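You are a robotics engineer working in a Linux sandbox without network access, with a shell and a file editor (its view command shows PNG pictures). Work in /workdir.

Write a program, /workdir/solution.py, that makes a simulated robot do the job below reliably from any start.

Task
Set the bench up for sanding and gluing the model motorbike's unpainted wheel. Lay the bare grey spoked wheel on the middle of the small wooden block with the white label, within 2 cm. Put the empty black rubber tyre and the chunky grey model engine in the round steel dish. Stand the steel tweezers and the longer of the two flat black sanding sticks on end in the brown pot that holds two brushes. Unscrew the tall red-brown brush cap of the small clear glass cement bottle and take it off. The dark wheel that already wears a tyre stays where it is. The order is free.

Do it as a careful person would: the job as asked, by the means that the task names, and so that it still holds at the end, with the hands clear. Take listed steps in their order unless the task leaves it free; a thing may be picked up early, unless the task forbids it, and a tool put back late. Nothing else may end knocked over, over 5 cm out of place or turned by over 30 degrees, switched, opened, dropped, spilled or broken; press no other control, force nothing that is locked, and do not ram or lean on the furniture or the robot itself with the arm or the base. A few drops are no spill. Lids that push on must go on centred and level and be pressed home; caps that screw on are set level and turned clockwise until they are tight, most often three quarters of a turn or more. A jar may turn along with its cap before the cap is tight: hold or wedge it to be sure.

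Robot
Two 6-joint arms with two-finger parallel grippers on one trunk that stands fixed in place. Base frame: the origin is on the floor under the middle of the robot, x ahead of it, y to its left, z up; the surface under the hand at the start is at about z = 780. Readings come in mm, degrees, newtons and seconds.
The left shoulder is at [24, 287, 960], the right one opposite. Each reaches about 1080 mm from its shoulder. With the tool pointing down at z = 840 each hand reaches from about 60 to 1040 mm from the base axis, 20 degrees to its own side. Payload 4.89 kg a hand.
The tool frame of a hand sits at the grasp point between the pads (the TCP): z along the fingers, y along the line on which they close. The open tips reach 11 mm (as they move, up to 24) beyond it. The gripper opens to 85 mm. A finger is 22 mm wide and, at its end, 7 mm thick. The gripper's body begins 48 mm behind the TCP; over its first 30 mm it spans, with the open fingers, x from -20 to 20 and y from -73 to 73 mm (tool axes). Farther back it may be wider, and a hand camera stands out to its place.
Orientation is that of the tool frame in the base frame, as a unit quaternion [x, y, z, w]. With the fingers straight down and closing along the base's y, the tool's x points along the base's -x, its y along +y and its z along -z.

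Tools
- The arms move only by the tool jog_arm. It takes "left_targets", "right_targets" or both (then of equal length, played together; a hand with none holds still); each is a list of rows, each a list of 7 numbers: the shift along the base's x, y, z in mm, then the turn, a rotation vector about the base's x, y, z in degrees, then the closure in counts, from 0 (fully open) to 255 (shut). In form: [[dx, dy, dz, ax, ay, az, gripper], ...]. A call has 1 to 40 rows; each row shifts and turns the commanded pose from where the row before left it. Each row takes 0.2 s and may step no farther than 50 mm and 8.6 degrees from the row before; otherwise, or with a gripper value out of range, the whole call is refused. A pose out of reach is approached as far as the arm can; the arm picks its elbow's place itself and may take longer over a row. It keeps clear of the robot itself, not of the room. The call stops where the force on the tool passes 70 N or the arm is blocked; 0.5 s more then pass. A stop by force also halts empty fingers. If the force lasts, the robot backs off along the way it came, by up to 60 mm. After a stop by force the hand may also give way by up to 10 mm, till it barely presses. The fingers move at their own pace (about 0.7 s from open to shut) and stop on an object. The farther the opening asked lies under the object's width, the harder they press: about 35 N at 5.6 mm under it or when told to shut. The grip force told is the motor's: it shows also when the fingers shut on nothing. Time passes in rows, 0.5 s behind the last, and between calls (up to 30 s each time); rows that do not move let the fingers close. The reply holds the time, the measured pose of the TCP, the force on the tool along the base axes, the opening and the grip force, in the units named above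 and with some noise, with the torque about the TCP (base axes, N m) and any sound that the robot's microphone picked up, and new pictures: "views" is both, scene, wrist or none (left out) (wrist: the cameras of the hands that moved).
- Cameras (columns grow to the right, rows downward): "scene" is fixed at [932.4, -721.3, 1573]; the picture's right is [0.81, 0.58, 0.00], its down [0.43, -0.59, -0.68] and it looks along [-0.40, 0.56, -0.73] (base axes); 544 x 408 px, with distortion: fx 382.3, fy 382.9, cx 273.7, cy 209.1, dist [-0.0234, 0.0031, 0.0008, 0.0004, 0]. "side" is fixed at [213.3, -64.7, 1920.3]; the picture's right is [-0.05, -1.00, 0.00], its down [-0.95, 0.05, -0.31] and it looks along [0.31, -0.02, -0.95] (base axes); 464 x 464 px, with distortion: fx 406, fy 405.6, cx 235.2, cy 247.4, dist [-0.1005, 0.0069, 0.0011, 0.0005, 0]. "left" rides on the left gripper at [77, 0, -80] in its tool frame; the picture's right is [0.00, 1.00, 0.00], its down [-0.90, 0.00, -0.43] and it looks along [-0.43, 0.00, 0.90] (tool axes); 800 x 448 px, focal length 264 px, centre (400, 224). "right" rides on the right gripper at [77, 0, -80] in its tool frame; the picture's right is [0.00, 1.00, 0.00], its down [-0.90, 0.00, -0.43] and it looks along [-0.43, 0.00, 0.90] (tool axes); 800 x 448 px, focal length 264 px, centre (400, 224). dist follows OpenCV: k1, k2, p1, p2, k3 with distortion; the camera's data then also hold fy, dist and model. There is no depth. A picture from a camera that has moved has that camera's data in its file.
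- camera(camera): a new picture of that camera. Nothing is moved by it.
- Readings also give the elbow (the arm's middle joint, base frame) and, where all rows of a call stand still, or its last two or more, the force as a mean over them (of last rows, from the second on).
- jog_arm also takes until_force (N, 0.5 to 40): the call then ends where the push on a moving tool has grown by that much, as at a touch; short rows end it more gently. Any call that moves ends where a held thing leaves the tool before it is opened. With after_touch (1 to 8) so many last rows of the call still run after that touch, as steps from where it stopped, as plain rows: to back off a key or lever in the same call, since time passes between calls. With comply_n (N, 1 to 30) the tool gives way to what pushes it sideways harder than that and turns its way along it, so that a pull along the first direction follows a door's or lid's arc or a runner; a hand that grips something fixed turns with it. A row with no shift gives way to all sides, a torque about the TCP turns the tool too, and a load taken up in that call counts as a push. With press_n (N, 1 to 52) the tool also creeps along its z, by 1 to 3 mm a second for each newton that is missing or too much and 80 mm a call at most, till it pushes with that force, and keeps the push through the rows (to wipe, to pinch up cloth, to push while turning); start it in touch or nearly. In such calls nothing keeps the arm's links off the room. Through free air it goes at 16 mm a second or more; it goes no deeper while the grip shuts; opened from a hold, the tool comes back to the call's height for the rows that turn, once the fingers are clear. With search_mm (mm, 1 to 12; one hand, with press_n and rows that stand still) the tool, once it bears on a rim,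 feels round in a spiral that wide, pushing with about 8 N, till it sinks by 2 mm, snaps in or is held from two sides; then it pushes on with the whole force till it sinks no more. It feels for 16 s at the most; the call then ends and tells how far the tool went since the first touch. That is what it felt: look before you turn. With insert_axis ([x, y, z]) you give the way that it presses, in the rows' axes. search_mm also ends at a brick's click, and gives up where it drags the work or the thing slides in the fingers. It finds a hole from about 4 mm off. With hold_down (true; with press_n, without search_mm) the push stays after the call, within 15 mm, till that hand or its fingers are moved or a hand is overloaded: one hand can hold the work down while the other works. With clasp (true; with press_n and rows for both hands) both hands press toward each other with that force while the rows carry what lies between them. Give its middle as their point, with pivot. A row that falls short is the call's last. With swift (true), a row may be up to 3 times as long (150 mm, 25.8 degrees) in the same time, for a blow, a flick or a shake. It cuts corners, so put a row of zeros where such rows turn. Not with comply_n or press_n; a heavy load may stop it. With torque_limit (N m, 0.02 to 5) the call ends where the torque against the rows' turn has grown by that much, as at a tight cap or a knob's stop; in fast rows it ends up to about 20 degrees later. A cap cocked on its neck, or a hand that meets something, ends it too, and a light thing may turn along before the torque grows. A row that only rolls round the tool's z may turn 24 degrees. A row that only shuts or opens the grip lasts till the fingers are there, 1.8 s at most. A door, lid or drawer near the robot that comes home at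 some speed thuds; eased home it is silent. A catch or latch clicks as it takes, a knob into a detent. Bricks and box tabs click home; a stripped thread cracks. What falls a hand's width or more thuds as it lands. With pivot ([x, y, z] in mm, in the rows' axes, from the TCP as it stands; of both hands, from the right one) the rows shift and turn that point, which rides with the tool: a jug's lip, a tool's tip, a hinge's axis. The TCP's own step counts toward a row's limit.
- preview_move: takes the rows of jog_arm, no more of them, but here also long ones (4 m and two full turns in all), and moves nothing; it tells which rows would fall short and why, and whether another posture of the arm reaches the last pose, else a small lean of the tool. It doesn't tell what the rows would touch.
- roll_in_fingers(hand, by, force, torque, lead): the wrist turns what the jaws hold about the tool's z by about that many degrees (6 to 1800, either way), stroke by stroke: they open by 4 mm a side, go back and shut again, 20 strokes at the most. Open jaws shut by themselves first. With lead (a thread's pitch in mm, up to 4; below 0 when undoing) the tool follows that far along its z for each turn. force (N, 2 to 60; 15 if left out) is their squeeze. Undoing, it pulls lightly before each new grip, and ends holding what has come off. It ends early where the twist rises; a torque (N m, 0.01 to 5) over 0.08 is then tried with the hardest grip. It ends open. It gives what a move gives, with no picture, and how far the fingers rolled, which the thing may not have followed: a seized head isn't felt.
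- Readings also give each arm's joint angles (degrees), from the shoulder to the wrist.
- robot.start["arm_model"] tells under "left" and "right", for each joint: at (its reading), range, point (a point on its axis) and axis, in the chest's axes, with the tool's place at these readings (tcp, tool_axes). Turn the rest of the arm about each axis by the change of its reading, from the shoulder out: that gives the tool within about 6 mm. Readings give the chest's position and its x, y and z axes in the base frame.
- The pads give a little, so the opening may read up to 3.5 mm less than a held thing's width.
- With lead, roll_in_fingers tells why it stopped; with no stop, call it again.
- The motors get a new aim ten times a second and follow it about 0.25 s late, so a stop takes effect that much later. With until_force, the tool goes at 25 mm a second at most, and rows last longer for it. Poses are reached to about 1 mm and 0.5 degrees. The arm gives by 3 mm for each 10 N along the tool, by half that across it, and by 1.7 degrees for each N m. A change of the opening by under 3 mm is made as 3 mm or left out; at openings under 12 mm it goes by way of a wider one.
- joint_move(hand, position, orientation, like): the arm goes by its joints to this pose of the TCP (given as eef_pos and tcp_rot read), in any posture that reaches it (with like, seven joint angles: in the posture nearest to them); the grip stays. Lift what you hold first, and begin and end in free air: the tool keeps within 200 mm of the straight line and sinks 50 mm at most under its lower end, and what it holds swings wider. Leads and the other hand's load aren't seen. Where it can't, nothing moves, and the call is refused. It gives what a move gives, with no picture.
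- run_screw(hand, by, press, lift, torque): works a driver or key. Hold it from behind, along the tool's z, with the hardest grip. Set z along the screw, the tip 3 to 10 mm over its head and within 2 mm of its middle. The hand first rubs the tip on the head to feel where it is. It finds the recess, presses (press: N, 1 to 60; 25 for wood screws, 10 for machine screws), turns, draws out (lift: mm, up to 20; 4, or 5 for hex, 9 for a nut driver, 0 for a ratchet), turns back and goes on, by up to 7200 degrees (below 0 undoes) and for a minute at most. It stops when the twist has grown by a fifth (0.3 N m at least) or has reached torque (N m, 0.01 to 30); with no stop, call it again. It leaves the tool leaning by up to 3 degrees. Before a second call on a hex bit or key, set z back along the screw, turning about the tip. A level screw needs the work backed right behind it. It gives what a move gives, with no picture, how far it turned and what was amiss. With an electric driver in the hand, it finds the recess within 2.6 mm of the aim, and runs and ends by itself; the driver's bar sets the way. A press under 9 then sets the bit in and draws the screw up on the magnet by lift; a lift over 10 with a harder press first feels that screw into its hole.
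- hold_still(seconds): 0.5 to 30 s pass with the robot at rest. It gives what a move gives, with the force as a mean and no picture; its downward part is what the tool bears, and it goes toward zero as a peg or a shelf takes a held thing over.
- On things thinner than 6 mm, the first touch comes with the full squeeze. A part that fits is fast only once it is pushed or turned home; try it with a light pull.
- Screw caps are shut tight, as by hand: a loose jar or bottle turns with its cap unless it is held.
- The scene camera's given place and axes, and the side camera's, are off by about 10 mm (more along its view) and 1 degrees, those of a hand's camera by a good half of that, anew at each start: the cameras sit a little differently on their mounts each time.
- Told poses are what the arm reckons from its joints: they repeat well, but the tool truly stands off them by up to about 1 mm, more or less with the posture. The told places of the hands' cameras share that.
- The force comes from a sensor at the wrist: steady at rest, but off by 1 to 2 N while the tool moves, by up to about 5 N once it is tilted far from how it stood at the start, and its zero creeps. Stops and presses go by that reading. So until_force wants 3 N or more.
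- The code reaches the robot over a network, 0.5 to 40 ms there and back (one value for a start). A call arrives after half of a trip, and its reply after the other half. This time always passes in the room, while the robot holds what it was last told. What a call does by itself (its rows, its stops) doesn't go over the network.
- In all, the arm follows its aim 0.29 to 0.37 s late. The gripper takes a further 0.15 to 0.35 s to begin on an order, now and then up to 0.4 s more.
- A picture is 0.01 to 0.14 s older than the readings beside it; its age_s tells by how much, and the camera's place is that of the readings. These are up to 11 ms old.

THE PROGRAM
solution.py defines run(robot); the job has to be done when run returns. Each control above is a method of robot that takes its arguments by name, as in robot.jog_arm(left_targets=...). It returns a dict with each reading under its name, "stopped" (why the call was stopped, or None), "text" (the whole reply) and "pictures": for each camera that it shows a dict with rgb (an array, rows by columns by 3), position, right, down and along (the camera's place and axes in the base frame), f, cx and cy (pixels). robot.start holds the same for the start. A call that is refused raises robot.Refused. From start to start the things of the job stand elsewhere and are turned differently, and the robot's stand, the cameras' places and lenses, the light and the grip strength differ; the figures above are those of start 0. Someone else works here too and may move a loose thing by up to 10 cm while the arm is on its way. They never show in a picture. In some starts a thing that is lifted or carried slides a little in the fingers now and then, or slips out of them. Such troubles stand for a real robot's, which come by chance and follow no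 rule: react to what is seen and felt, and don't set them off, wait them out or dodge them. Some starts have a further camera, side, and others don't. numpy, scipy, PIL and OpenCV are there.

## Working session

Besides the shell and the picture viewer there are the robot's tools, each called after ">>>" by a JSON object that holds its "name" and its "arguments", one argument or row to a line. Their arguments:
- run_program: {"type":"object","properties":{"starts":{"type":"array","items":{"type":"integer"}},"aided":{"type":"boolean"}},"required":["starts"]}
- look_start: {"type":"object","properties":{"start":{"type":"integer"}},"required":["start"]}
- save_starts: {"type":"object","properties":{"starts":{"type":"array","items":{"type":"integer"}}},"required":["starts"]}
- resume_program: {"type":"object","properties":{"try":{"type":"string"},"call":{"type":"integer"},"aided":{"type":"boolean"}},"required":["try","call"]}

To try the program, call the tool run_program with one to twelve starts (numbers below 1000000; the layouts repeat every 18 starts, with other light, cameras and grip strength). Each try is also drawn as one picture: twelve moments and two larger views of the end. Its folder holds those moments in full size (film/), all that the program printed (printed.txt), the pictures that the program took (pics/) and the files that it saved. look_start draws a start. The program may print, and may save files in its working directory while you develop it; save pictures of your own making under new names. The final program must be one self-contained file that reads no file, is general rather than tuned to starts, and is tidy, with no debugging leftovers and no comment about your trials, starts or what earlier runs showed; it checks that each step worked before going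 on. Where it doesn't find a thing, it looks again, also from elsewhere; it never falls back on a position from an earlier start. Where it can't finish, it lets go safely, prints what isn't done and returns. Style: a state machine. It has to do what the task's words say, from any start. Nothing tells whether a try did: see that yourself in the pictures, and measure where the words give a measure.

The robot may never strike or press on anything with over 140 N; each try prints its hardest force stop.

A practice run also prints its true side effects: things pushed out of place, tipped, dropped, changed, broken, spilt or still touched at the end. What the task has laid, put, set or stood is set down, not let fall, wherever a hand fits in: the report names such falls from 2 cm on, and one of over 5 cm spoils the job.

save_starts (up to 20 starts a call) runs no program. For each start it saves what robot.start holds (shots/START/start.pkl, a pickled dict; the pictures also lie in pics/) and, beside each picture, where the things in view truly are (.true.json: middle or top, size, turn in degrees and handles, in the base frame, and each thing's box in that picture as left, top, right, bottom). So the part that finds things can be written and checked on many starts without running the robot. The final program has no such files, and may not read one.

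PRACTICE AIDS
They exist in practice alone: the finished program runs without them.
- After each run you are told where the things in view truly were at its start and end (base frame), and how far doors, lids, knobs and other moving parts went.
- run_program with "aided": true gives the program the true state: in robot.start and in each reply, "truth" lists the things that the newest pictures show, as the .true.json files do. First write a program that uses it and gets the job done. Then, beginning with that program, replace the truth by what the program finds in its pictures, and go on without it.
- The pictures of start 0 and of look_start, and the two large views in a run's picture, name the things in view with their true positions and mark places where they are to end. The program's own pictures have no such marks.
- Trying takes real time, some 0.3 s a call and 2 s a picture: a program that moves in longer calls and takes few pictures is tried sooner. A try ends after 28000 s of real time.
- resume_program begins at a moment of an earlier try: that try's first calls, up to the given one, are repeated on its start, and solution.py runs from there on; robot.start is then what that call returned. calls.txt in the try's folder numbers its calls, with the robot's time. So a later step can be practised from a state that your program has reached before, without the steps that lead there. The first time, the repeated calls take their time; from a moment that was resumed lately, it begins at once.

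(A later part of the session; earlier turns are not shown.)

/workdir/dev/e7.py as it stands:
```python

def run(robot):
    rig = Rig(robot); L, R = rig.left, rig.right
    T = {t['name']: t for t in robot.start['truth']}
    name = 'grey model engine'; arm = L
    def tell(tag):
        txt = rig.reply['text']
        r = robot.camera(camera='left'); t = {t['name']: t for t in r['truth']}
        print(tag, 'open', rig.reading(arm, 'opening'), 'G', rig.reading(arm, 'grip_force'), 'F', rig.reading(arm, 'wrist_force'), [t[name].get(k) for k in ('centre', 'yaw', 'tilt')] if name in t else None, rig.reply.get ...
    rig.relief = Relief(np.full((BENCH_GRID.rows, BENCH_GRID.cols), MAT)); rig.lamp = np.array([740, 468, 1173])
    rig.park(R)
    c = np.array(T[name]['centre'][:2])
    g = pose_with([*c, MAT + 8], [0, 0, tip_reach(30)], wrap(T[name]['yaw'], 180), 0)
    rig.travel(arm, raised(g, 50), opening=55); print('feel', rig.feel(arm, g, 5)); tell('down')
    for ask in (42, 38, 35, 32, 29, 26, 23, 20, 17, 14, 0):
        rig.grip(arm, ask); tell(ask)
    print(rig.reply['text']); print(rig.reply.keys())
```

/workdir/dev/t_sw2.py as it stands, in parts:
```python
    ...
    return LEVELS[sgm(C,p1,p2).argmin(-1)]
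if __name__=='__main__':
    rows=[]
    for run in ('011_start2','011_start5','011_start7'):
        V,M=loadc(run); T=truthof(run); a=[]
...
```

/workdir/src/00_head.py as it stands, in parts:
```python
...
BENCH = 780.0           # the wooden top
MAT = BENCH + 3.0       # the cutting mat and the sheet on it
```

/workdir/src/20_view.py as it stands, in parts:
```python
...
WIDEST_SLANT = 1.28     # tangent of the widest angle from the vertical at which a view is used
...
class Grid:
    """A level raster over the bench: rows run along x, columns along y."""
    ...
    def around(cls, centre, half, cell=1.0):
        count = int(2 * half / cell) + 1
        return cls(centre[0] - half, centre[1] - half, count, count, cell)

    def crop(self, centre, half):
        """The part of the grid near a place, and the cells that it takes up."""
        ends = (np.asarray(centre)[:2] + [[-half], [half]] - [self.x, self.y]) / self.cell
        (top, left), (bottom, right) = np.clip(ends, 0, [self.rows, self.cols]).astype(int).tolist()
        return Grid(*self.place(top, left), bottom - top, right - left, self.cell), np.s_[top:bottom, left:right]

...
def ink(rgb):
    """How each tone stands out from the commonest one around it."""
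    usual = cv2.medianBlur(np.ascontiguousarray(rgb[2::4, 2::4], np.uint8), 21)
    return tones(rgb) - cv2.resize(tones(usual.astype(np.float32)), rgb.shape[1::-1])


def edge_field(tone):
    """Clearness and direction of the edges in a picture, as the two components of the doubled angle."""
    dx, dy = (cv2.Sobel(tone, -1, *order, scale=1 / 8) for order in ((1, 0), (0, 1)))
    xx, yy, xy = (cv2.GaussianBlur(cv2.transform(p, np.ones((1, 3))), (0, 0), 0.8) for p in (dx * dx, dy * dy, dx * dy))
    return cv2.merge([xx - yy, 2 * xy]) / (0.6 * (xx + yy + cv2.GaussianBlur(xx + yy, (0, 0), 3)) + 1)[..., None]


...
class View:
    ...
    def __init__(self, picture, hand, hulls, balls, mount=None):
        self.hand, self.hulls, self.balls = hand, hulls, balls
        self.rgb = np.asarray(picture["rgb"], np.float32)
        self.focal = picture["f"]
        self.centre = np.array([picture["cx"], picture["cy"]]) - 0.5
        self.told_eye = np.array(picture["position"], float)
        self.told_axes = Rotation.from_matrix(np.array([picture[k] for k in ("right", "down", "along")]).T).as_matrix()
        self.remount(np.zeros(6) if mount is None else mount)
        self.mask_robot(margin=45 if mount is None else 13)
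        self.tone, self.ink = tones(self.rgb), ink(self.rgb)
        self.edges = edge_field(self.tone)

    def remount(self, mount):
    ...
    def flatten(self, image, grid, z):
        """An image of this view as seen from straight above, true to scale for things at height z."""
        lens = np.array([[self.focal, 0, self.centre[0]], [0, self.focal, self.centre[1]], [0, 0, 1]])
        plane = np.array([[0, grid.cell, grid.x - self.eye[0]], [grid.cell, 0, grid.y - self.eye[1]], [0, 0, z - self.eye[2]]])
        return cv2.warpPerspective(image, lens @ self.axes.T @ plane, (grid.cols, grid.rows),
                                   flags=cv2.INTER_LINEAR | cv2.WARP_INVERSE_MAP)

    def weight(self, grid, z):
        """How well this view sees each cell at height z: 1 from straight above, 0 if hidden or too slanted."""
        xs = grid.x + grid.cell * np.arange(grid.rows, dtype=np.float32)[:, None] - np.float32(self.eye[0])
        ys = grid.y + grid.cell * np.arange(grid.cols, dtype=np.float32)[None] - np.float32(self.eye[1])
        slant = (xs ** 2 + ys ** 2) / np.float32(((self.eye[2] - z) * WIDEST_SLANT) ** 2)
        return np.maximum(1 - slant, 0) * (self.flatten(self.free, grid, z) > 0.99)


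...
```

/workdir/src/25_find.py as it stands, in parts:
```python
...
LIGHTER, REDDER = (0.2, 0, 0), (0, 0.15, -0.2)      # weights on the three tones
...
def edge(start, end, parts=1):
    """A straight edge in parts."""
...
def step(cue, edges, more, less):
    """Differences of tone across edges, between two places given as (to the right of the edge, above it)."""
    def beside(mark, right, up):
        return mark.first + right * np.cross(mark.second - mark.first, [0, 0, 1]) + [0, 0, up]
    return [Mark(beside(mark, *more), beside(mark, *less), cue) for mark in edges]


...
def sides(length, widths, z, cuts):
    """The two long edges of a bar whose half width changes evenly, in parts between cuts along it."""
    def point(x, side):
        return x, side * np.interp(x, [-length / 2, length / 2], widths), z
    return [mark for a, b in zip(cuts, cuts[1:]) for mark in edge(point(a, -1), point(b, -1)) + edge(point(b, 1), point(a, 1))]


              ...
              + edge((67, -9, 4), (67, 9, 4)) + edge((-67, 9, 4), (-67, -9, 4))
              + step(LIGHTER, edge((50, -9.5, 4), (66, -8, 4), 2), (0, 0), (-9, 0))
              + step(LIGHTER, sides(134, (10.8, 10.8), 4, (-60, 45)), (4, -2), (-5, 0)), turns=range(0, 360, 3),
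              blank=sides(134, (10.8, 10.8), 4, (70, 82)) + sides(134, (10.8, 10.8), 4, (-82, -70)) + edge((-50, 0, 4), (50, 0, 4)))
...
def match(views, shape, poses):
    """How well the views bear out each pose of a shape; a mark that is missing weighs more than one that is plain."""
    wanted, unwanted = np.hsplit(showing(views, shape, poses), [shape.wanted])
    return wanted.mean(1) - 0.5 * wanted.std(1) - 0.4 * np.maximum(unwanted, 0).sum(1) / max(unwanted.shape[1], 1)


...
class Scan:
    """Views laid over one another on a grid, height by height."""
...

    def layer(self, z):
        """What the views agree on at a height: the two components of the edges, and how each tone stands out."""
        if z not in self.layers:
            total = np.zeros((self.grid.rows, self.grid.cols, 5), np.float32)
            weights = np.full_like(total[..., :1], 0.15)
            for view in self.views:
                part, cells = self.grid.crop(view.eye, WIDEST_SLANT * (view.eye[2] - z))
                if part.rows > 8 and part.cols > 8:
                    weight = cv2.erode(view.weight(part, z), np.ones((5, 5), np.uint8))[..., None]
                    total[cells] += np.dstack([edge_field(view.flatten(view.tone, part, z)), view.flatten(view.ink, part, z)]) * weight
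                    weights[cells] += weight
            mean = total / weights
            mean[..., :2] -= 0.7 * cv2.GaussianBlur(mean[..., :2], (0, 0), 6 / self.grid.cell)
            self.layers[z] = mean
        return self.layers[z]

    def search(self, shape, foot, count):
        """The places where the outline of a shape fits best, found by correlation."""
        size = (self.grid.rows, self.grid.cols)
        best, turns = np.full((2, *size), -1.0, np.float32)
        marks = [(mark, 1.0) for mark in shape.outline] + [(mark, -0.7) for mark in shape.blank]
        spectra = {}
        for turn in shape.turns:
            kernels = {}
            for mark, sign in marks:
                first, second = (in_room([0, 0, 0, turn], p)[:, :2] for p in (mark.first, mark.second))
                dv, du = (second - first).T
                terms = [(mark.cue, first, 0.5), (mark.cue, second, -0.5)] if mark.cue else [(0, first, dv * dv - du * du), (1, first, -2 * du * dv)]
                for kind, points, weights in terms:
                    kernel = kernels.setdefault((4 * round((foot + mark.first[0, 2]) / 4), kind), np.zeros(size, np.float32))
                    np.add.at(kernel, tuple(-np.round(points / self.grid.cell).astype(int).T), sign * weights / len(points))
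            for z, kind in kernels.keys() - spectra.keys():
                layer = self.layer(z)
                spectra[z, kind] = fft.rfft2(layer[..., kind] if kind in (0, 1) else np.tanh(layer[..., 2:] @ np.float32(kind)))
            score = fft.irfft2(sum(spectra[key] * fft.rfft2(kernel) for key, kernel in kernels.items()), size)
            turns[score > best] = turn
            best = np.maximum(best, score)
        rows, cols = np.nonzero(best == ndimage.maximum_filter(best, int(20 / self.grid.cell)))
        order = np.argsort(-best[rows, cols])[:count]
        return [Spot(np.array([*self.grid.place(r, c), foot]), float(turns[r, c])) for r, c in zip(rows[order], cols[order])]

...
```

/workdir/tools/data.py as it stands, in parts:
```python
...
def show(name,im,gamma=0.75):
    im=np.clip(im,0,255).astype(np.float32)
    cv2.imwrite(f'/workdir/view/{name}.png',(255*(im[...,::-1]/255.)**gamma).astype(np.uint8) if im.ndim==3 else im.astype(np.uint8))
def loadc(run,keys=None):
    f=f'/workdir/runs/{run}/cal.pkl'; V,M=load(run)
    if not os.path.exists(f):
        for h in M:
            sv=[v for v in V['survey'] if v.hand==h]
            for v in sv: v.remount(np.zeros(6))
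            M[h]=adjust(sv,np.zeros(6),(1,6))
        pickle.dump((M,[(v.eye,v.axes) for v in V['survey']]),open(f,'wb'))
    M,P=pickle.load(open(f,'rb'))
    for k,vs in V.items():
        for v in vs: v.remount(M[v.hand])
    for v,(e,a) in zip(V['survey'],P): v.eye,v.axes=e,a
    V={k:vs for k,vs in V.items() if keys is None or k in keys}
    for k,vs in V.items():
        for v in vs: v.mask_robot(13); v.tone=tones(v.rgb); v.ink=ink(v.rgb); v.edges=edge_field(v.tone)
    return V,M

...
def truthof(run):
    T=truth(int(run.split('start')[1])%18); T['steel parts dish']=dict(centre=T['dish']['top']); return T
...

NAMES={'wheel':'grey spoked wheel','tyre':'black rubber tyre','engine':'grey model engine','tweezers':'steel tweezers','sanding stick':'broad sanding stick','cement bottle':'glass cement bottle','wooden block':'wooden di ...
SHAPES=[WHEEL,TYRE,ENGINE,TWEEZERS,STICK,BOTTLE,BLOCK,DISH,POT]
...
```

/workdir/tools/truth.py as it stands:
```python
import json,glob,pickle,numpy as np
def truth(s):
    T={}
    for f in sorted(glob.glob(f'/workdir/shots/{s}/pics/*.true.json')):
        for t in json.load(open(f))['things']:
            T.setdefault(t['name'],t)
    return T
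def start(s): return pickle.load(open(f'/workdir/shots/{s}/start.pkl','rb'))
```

```bash
cd /workdir && cat > dev/v_sur.py <<'E'
import sys; sys.path.insert(0,'tools')
from data import *
run=sys.argv[1]; V,M=loadc(run,['survey']); T=truthof(run); g=Grid(130,-600,960,1200,1.0); tot=0;w=1e-6
for v in V['survey']:
    k=v.weight(g,785)[...,None]**2; tot=tot+v.flatten(v.rgb,g,785)*k; w=w+k
im=np.ascontiguousarray((tot/w).astype(np.float32)); b=np.array(T['glass cement bottle']['centre'][:2])
for p in eval(sys.argv[2]):
    q=b+p; cv2.circle(im,(int(q[1]+600),int(q[0]-130)),14,(0,255,0),1)
show('a',im[::-1,::-1],0.6)
E
python dev/v_sur.py 004_start13 "[(-438,395),(-141,378),(-609,130),(-408,564),(-335,188),(-99,215),(35,69),(-380,429)]"
```

```text
(no output)
```

View /workdir/view/a.png

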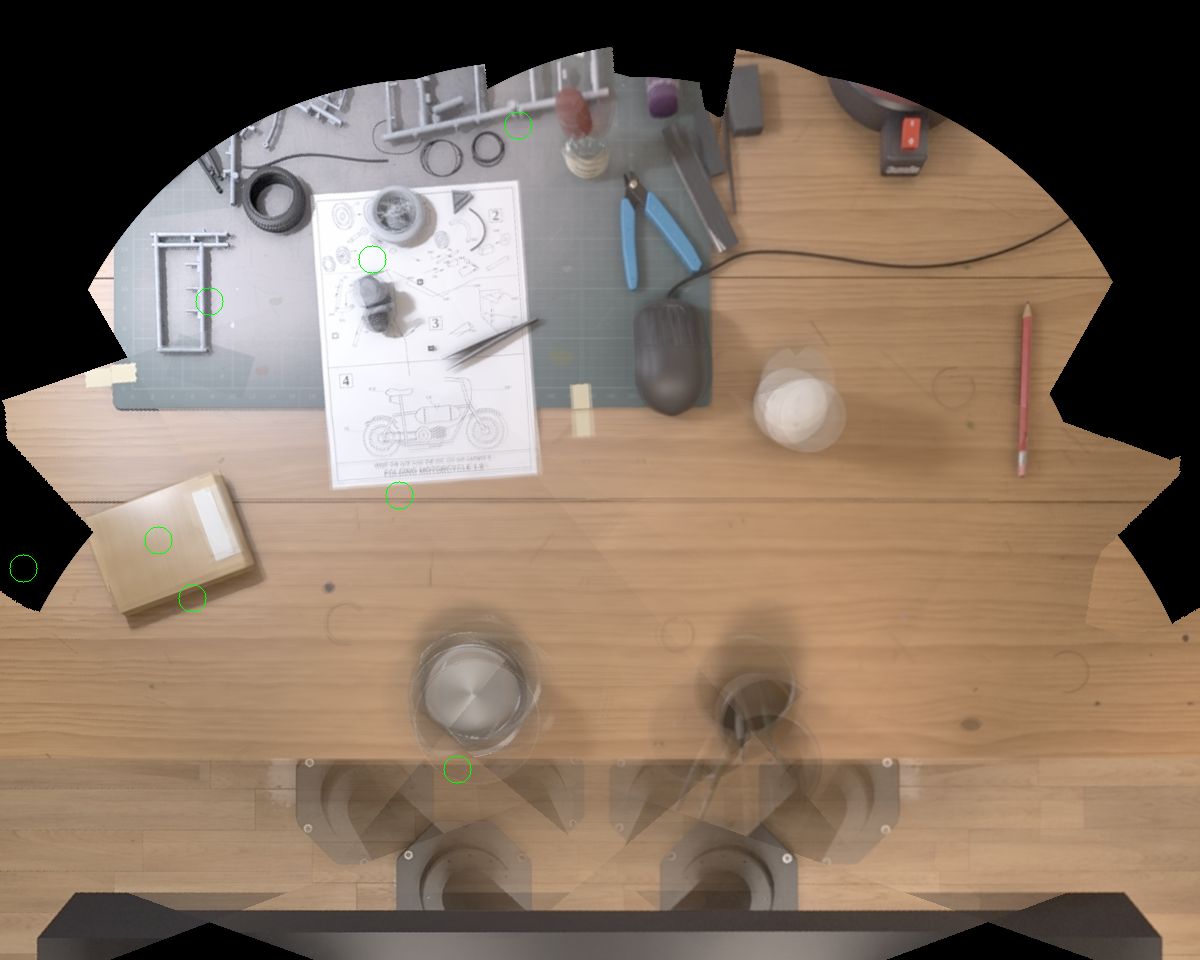

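```bash
cd /workdir && python - <<'E'
s=open('src/25_find.py').read()
s=s.replace("""              + step(LIGHTER, edge((50, -9.5, 4), (66, -8, 4), 2), (0, 0), (-9, 0))
""","""              + step(LIGHTER, edge((50, -9.5, 4), (66, -8, 4), 2), (0, 0), (-9, 0)) + step(LIGHTER, edge((62, -6, 4), (62, -10, 4)), (0, 0), (35, 0))
""")
s=s.replace("- 0.4 * np.maximum(unwanted, 0).sum(1) / max(unwanted.shape[1], 1)","- 0.3 * np.sum(np.maximum(unwanted, 0) ** 2, 1)")
s=s.replace("sides(134, (10.8, 10.8), 4, (-60, 45)), (4, -2), (-5, 0))","sides(134, (10.8, 10.8), 4, (-60, 45)), (7, -2), (-5, 0))")
open('src/25_find.py','w').write(s)
E
cat > dev/t_sw3.py <<'E'
import sys; sys.path.insert(0,'tools')
from data import *
LEVELS=np.r_[778:812:2.,812:846:3.]
def texture(v):
    band=(v.tone-cv2.GaussianBlur(v.tone,(0,0),4))[...,:2]
    return band/np.sqrt(cv2.GaussianBlur((band*band).sum(2),(0,0),4)+1.0)[...,None]
def volume(views,grid):
    P=[texture(v) for v in views]; A=[];E=[];N=[]
    for z in LEVELS:
        s0=s1=s2=w2=np.float32(1e-4)
        for v,p in zip(views,P):
            w=(v.weight(grid,z)>0).astype(np.float32); f=v.flatten(p,grid,z); fw=f*w[...,None]
            s0=s0+w; s1=s1+fw; s2=s2+fw[...,0]*f[...,0]+fw[...,1]*f[...,1]
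        mean2=s1[...,0]**2+s1[...,1]**2
        ok=s0>2.5
        A.append(ok*(mean2-s2)/np.maximum(s0*s0-s0,1)); E.append(ok*s2/s0); N.append(s0)
    return [np.stack(x,-1).astype(np.float32) for x in (A,E,N)]
def sgm(C,p1,p2):
    tot=np.zeros_like(C)
    for c,t in ((C,tot),(C[::-1],tot[::-1]),(C.swapaxes(0,1),tot.swapaxes(0,1)),(C.swapaxes(0,1)[::-1],tot.swapaxes(0,1)[::-1])):
        prev=np.zeros_like(c[0])
        for i in range(len(c)):
            prev=c[i]+np.minimum(np.minimum(prev,ndimage.minimum_filter1d(prev,3,axis=1)+p1),p2); prev-=prev.min(1,keepdims=True); t[i]+=prev
    return tot
def cm(h,lo=776,hi=830): return cv2.applyColorMap(np.clip((h-lo)/(hi-lo)*255,0,255).astype(np.uint8),cv2.COLORMAP_TURBO)[...,::-1].astype(np.float32)
if __name__=='__main__':
    rows=[]
    for run,n in (('011_start2','glass cement bottle'),('011_start5','broad sanding stick'),('011_start7','grey model engine'),('011_start4','steel tweezers')):
        V,M=loadc(run,[n]); T=truthof(run); g=Grid.around(T[n]['centre'],190,1.25); t0=time.time()
        A,E,N=volume(V[n],g); print(time.time()-t0); seen=(N[...,2]>2.5)[...,None]
        a=[sum(v.flatten(v.rgb,g,783) for v in V[n])/4*1.3]
        for k,bias in ((0.35,0.03),(0.6,0.03)):
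            C=cv2.GaussianBlur((1-k)*E-A,(0,0),1.0)+(bias*np.clip((LEVELS-784)/6,0,1)).astype(np.float32)
            a.append(cm(LEVELS[sgm(C,0.08,0.6).argmin(-1)])*seen)
        C=cv2.GaussianBlur(0.6*E-A,(0,0),1.5); best=C.argmin(-1); gain=np.minimum(C[...,:5].min(-1),0)-C.min(-1)
        a.append(cm(np.where(gain>0.08,LEVELS[best],780))*seen)
        rows.append(np.hstack([x[::-1,::-1] for x in a]))
    show('a',np.vstack(rows),1)
E
python dev/t_sw3.py
```

```text
3.078678607940674
3.0636980533599854
2.388532876968384
2.894688606262207
```

View /workdir/view/a.png

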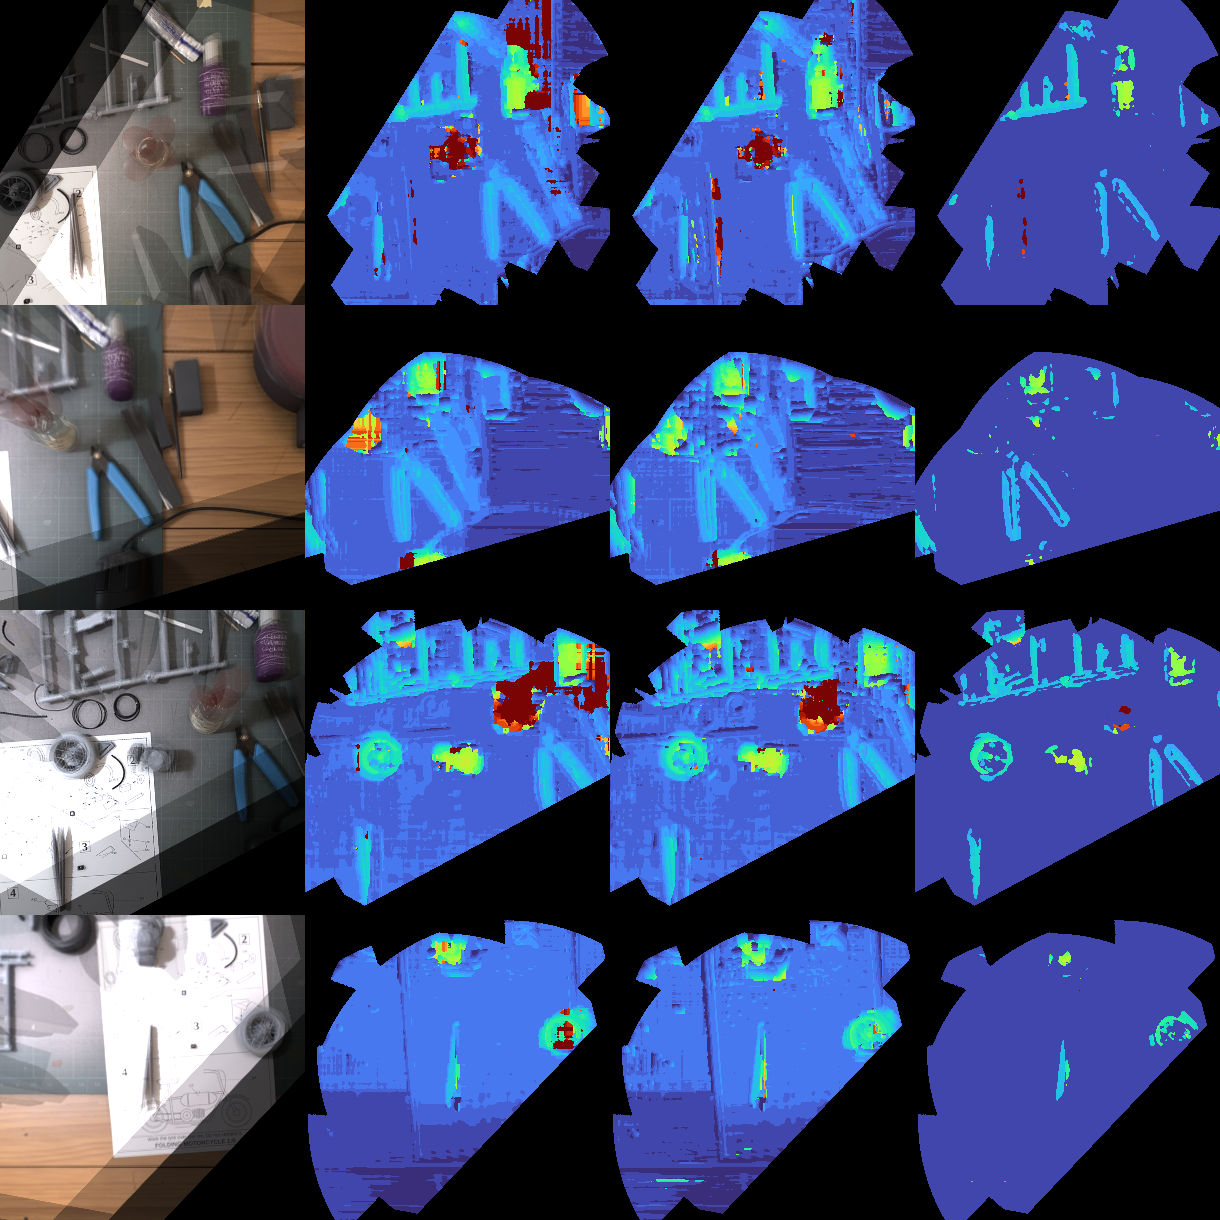

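```bash
cd /workdir && cat > dev/t_sw4.py <<'E'
import sys; sys.path.insert(0,'tools'); sys.path.insert(0,'dev')
import t_sw3; from t_sw3 import *
LEVELS=t_sw3.LEVELS=np.arange(778,821,2.5)
rows=[]
for run,n in (('011_start2','glass cement bottle'),('011_start0','broad sanding stick'),('004_start3','grey model engine'),('004_start13','steel tweezers')):
    V,M=loadc(run,[n]); T=truthof(run); g=Grid.around(T[n]['centre'],190,1.25); t0=time.time()
    A,E,N=volume(V[n],g); seen=(N[...,2]>2.5)&(N[...,-1]>2.5)
    a=[sum(v.flatten(v.rgb,g,783) for v in V[n])/4*1.3]
    for k,s,bias in ((0.5,2.0,0.03),(0.3,2.5,0.05)):
        C=cv2.GaussianBlur((1-k)*E-A,(0,0),s)+(bias*(LEVELS>786)).astype(np.float32)
        h=ndimage.median_filter(LEVELS[C.argmin(-1)],5)
        a.append(cm(h)*seen[...,None])
    C=cv2.GaussianBlur(0.5*E-A,(0,0),1.0)+(0.04*(LEVELS>786)).astype(np.float32)
    a.append(cm(ndimage.median_filter(LEVELS[sgm(C,0.08,0.6).argmin(-1)],5))*seen[...,None])
    rows.append(np.hstack([x[::-1,::-1] for x in a]))
show('a',np.vstack(rows),1)
E
python dev/t_sw4.py
```

```text
(no output)
```

View /workdir/view/a.png

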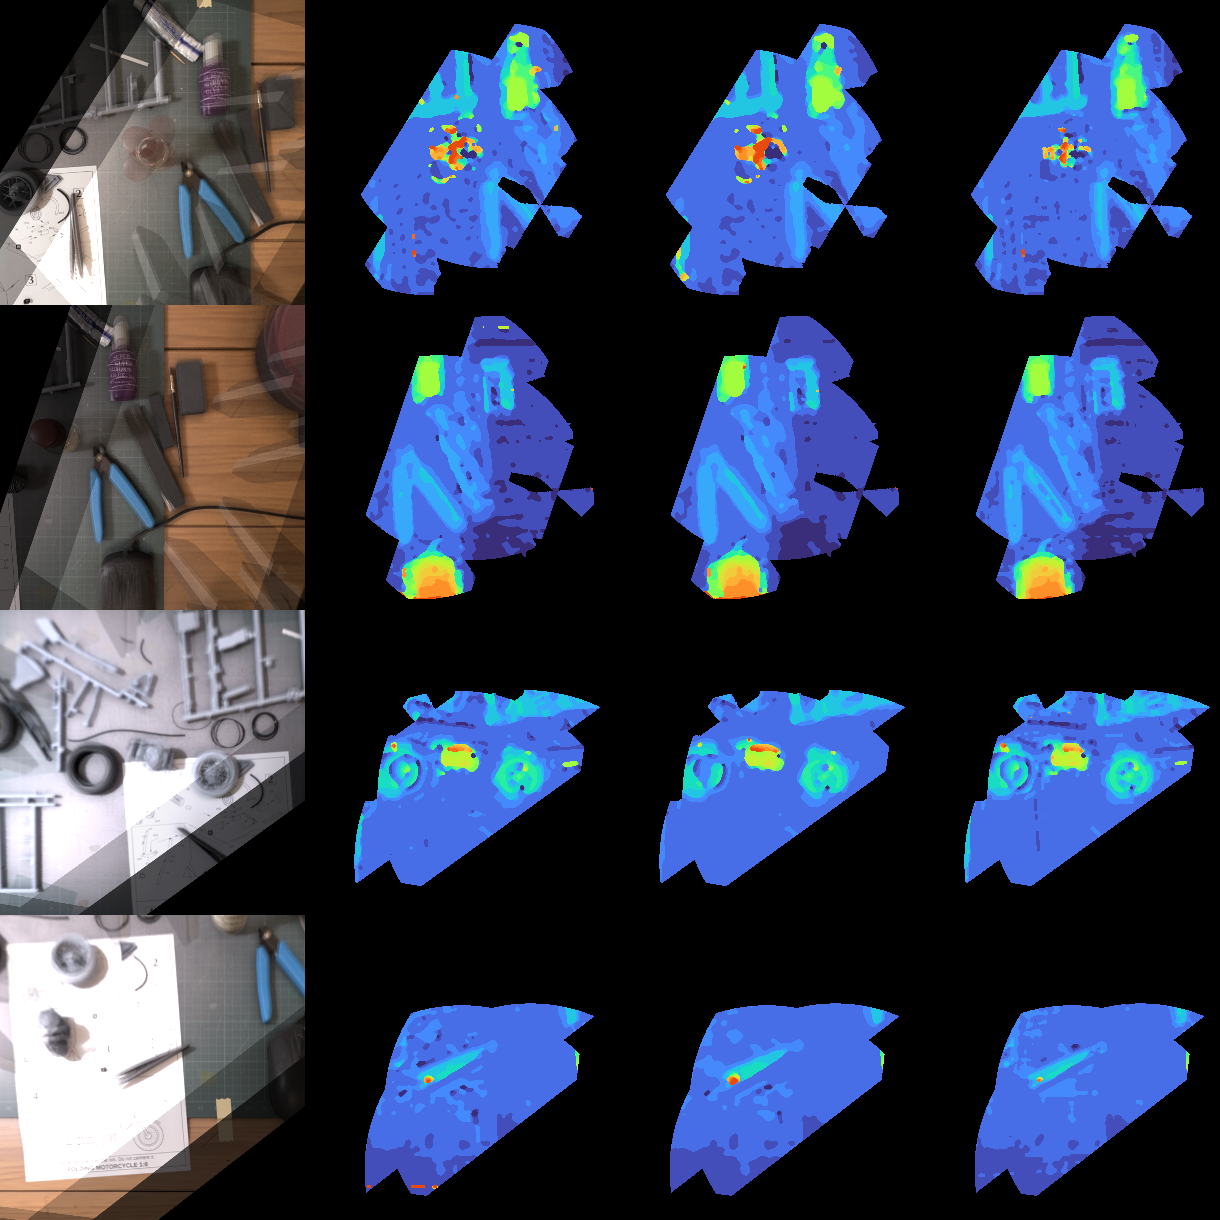

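```bash
cd /workdir && python - <<'E'
s=open('src/25_find.py').read()
a=s.index('    def layer(self, z):'); b=s.index('    def search(self, shape, foot, count):')
s=s[:a]+'''    def covers(self, z):
        """For each view that sees some of the grid at a height: the view, that part, its cells and their weights."""
        for view in self.views:
            part, cells = self.grid.crop(view.eye, WIDEST_SLANT * (view.eye[2] - z))
            if part.rows > 8 and part.cols > 8:
                yield view, part, cells, cv2.erode(view.weight(part, z), np.ones((3, 3), np.uint8))[..., None]

    def heights(self):
        """For each cell the height at which the views' grain agrees best; NaN where fewer than three see it."""
        levels, costs = np.arange(BENCH - 2, BENCH + 49, 2.5), []
        fewest = np.inf
        for z in levels:
            sums = np.zeros((self.grid.rows, self.grid.cols, 4), np.float32)
            for view, part, cells, weight in self.covers(z):
                grain = view.flatten(view.grain, part, z)
                sums[cells] += np.dstack([np.ones_like(weight), grain[..., 0] ** 2 + grain[..., 1] ** 2, grain]) * (weight > 0)
            count, power, first, second = cv2.split(sums)
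            agreement = (first ** 2 + second ** 2 - power) / np.maximum(count * (count - 1), 1)
            cost = np.where(count > 2, 0.7 * power / np.maximum(count, 1) - agreement, 0)
            costs.append(cv2.GaussianBlur(cost, (0, 0), 3.2 / self.grid.cell) + 0.05 * (z > MAT + 3))
            fewest = np.minimum(fewest, count) if z < BENCH + 35 else fewest
        return np.where(fewest > 2, ndimage.median_filter(levels[np.argmin(costs, 0)], 5), np.nan)

    def layer(self, z):
        """What the views agree on at a height: the two components of the edges, and how each tone stands out."""
        if z not in self.layers:
            total = np.zeros((self.grid.rows, self.grid.cols, 5), np.float32)
            weights = np.full_like(total[..., :1], 0.15)
            for view, part, cells, weight in self.covers(z):
                total[cells] += np.dstack([edge_field(view.flatten(view.tone, part, z)), view.flatten(view.ink, part, z)]) * weight
                weights[cells] += weight
            mean = total / weights
            mean[..., :2] -= 0.7 * cv2.GaussianBlur(mean[..., :2], (0, 0), 6 / self.grid.cell)
            self.layers[z] = mean
        return self.layers[z]

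'''+s[b:]
open('src/25_find.py','w').write(s)
s=open('src/20_view.py').read()
s=s.replace('''def edge_field(tone):''','''def grain(tone):
    """The fine pattern of lightness and hue, evened out in strength."""
    band = (tone - cv2.GaussianBlur(tone, (0, 0), 4))[..., :2]
    return band / np.sqrt(cv2.GaussianBlur(np.sum(band * band, 2), (0, 0), 4) + 1)[..., None]


def edge_field(tone):''')
s=s.replace("""        self.edges = edge_field(self.tone)
""","""        self.edges, self.grain = edge_field(self.tone), grain(self.tone)
""")
open('src/20_view.py','w').write(s)
s=open('tools/data.py').read()
s=s.replace("v.ink=ink(v.rgb);","v.ink=ink(v.rgb); v.grain=grain(v.tone);")
s+='''
def cm(h,lo=776,hi=830): return cv2.applyColorMap(np.clip((np.nan_to_num(h)-lo)/(hi-lo)*255,0,255).astype(np.uint8),cv2.COLORMAP_TURBO)[...,::-1].astype(np.float32)*~np.isnan(h)[...,None]
'''
open('tools/data.py','w').write(s)
E
cat > dev/t_sw5.py <<'E'
import sys; sys.path.insert(0,'tools')
from data import *
a=[]
for run in ('011_start2','011_start0','004_start3','004_start13'):
    V,M=loadc(run,['survey']); t0=time.time(); a.append(cm(Scan(V['survey'],Grid(130,-600,480,600,2.0)).heights())[::-1,::-1]); print(time.time()-t0)
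show('a',np.vstack([np.hstack(a[:2]),np.hstack(a[2:])]),1)
E
python dev/t_sw5.py
```

```text
12.422076940536499
12.922108173370361
11.737896203994751
13.308393239974976
```

View /workdir/view/a.png

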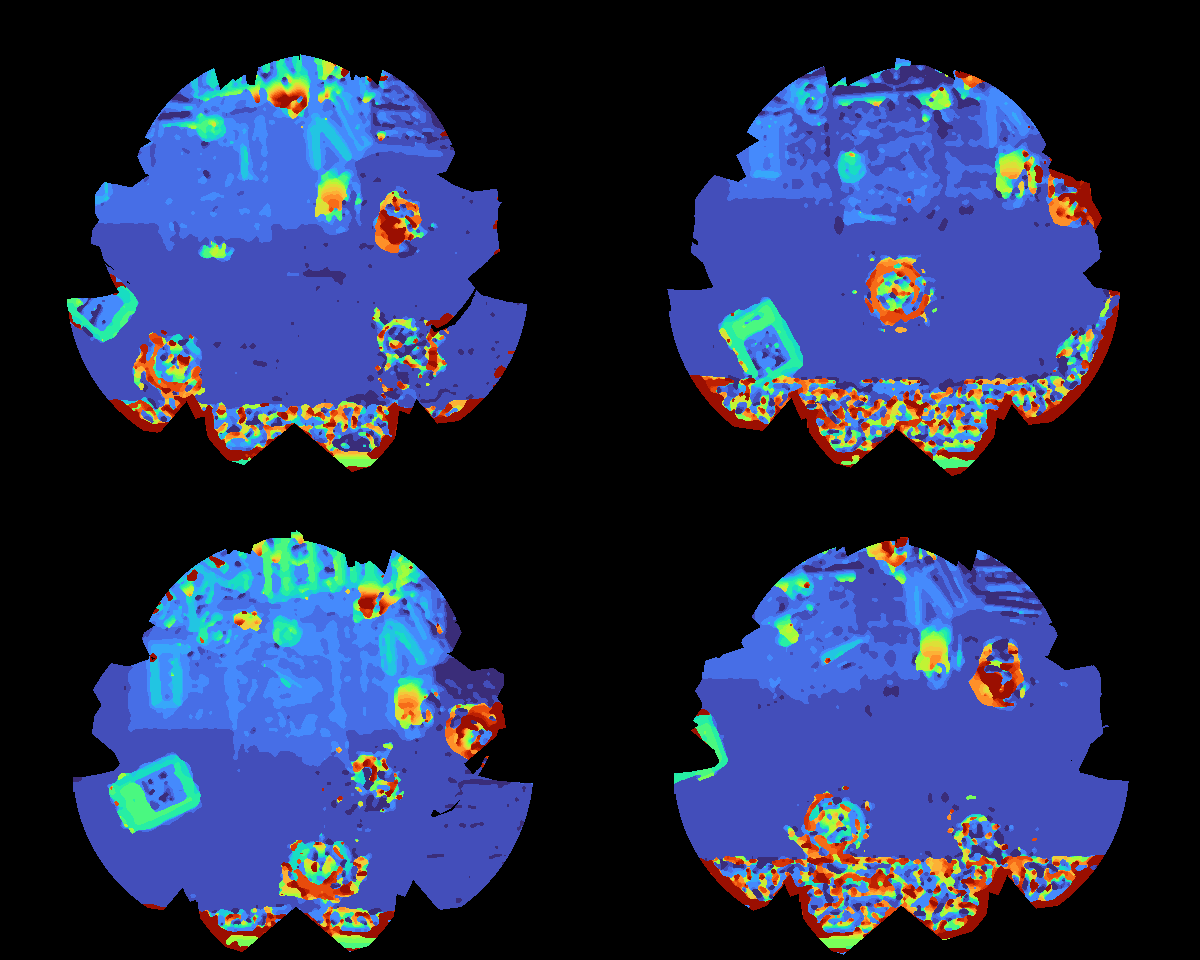

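```bash
cd /workdir && cat dev/e7.py | tail -12; cut -c1-170 runs/010_start3/printed.txt | head -24; grep -h -E "width|feel" runs/005_start0/printed.txt runs/006_start0/printed.txt runs/009_start1/printed.txt | cut -c1-120; cat dev/e8.py; ls runs/012_start0/pics; tail -3 runs/009_start1/calls.txt | cut -c1-300
```

```text
    def tell(tag):
        txt = rig.reply['text']
        r = robot.camera(camera='left'); t = {t['name']: t for t in r['truth']}
        print(tag, 'open', rig.reading(arm, 'opening'), 'G', rig.reading(arm, 'grip_force'), 'F', rig.reading(arm, 'wrist_force'), [t[name].get(k) for k in ('centre', 'yaw', 'tilt')] if name in t else None, rig.reply.get('sound'))
    rig.relief = Relief(np.full((BENCH_GRID.rows, BENCH_GRID.cols), MAT)); rig.lamp = np.array([740, 468, 1173])
    rig.park(R)
    c = np.array(T[name]['centre'][:2])
    g = pose_with([*c, MAT + 8], [0, 0, tip_reach(30)], wrap(T[name]['yaw'], 180), 0)
    rig.travel(arm, raised(g, 50), opening=55); print('feel', rig.feel(arm, g, 5)); tell('down')
    for ask in (42, 38, 35, 32, 29, 26, 23, 20, 17, 14, 0):
        rig.grip(arm, ask); tell(ask)
    print(rig.reply['text']); print(rig.reply.keys())
feel None
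down open 55.3 G 0.1 F [-0.3 -0.2  0. ] [[797.0, 103.0, 796.0], -96.0, 1] None
42 open 42.3 G 0.1 F [-0.1  0.1  0. ] [[797.0, 103.0, 796.0], -96.0, 1] None
38 open 38.4 G 0.1 F [-0.5  0.5  0.1] [[796.0, 103.0, 796.0], -95.0, 1] None
35 open 35.2 G 0.1 F [-0.1  0.2 -0.1] [[795.0, 102.0, 796.0], -94.0, 1] None
32 open 32.5 G 0.0 F [-0.3  0.1  0.1] [[794.0, 102.0, 796.0], -92.0, 1] None
29 open 29.2 G 0.1 F [-0.3  0.2  0.2] [[793.0, 102.0, 796.0], -90.0, 0] None
26 open 28.4 G 17.1 F [-0.1 -0.1  0.1] [[793.0, 102.0, 796.0], -87.0, 1] None
23 open 28.4 G 21.9 F [-0.2  0.3  0. ] [[793.0, 102.0, 796.0], -87.0, 1] None
20 open 28.4 G 34.5 F [-0.1  0.1  0.1] [[793.0, 102.0, 796.0], -87.0, 1] None
17 open 25.7 G 35.6 F [-0.2  0.1  0.2] [[7797.0, -2994.0, -59987.0], -87.0, 1] None
14 open 25.7 G 44.8 F [-0.3 -0.2  0.4] [[7797.0, -2994.0, -59987.0], -87.0, 1] None
0 open 25.7 G 44.0 F [-0.1  0.   0.5] [[7797.0, -2994.0, -59987.0], -87.0, 1] None
t: 25.0
left_eef_pos: [796.9, 103.2, 815.1]
left_tcp_rot: [-0.668, 0.744, 0.001, -0.002]
left_wrist_force: [-0.1, 0.0, 0.5]
left_mean force: [-0.13, -0.04, 0.33]
left_torque: [0.03, -0.03, 0.01]
left_opening: 25.7
left_grip_force: 44.0
left_joint angles: [13.6, 52.1, 0.0, 62.6, 114.5, 89.9, 97.6]
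left_elbow: [383.9, 334.1, 1221.0]
right_eef_pos: [330.4, -689.3, 1059.6]
feel None
grey spoked wheel width 55.9 29.2
feel 13.570746133767612 surface 796.0644812148187
    rig.travel(arm, raised(g, 50), opening=width + 16); print('feel', rig.feel(arm, g, 6))
feel None
black rubber tyre width 53.6 7.0
feel 24.01149477063113 surface 798.9962889030793
feel None
grey model engine width 29.2 1.6
feel 12.454736253311838 surface 792.2564454528856
feel 4.244666850810402 -0.8510631150387553
steel tweezers width 3.7 34.8 [-2.   0.2  0.6]
feel 16.49043202136369 floor 792.4742035433587
feel 2.8566534834645836 -2.339607442733154
broad sanding stick width 21.5 35.2 [-0.2  0.6 -1.7]
feel 13.284433251820055 floor 789.2615912266396
feel None
grey model engine width 28.3 27.1
feel 6.246044112373397 surface 797.1913703696124
feel None
black rubber tyre width 8.4 20.5
feel 7.229122311039212 surface 803.100014745616

def run(robot):
    rig = Rig(robot); L, R = rig.left, rig.right
    rig.park(R)
    rig.travel(L, np.array([770, 20, 980, -15, 10.]))
    for p in ((560, 170, 1080, 50, 60), (480, 380, 1080, 25, 60), (600, 250, 1070, 35, 60), (560, 400, 1070, 10, 60)):
        try: rig.travel(L, np.array(p, float))
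        except Setback as e: print(e, L.pose.round(1)); print([l for l in rig.reply['text'].split('\n') if not l.startswith(('right', 'chest'))])
        print(p, rig.reading(L, 'joint angles'), rig.reading(L, 'eef_pos'))
    rig.travel(R, np.array([770, -150, 980, 15, 10.]))
    t = robot.camera(camera='right')['truth']
    for x in t: print(x['name'], x.get('centre'), x.get('foot_top_z'), x.get('size'))
000_left.json
000_left.png
000_right.json
000_right.png
000_scene.json
000_scene.png
000_side.json
000_side.png
011_right.json
011_right.png
26 46.9 s camera
27 50.1 s jog_arm
28 50.1 s camera
```

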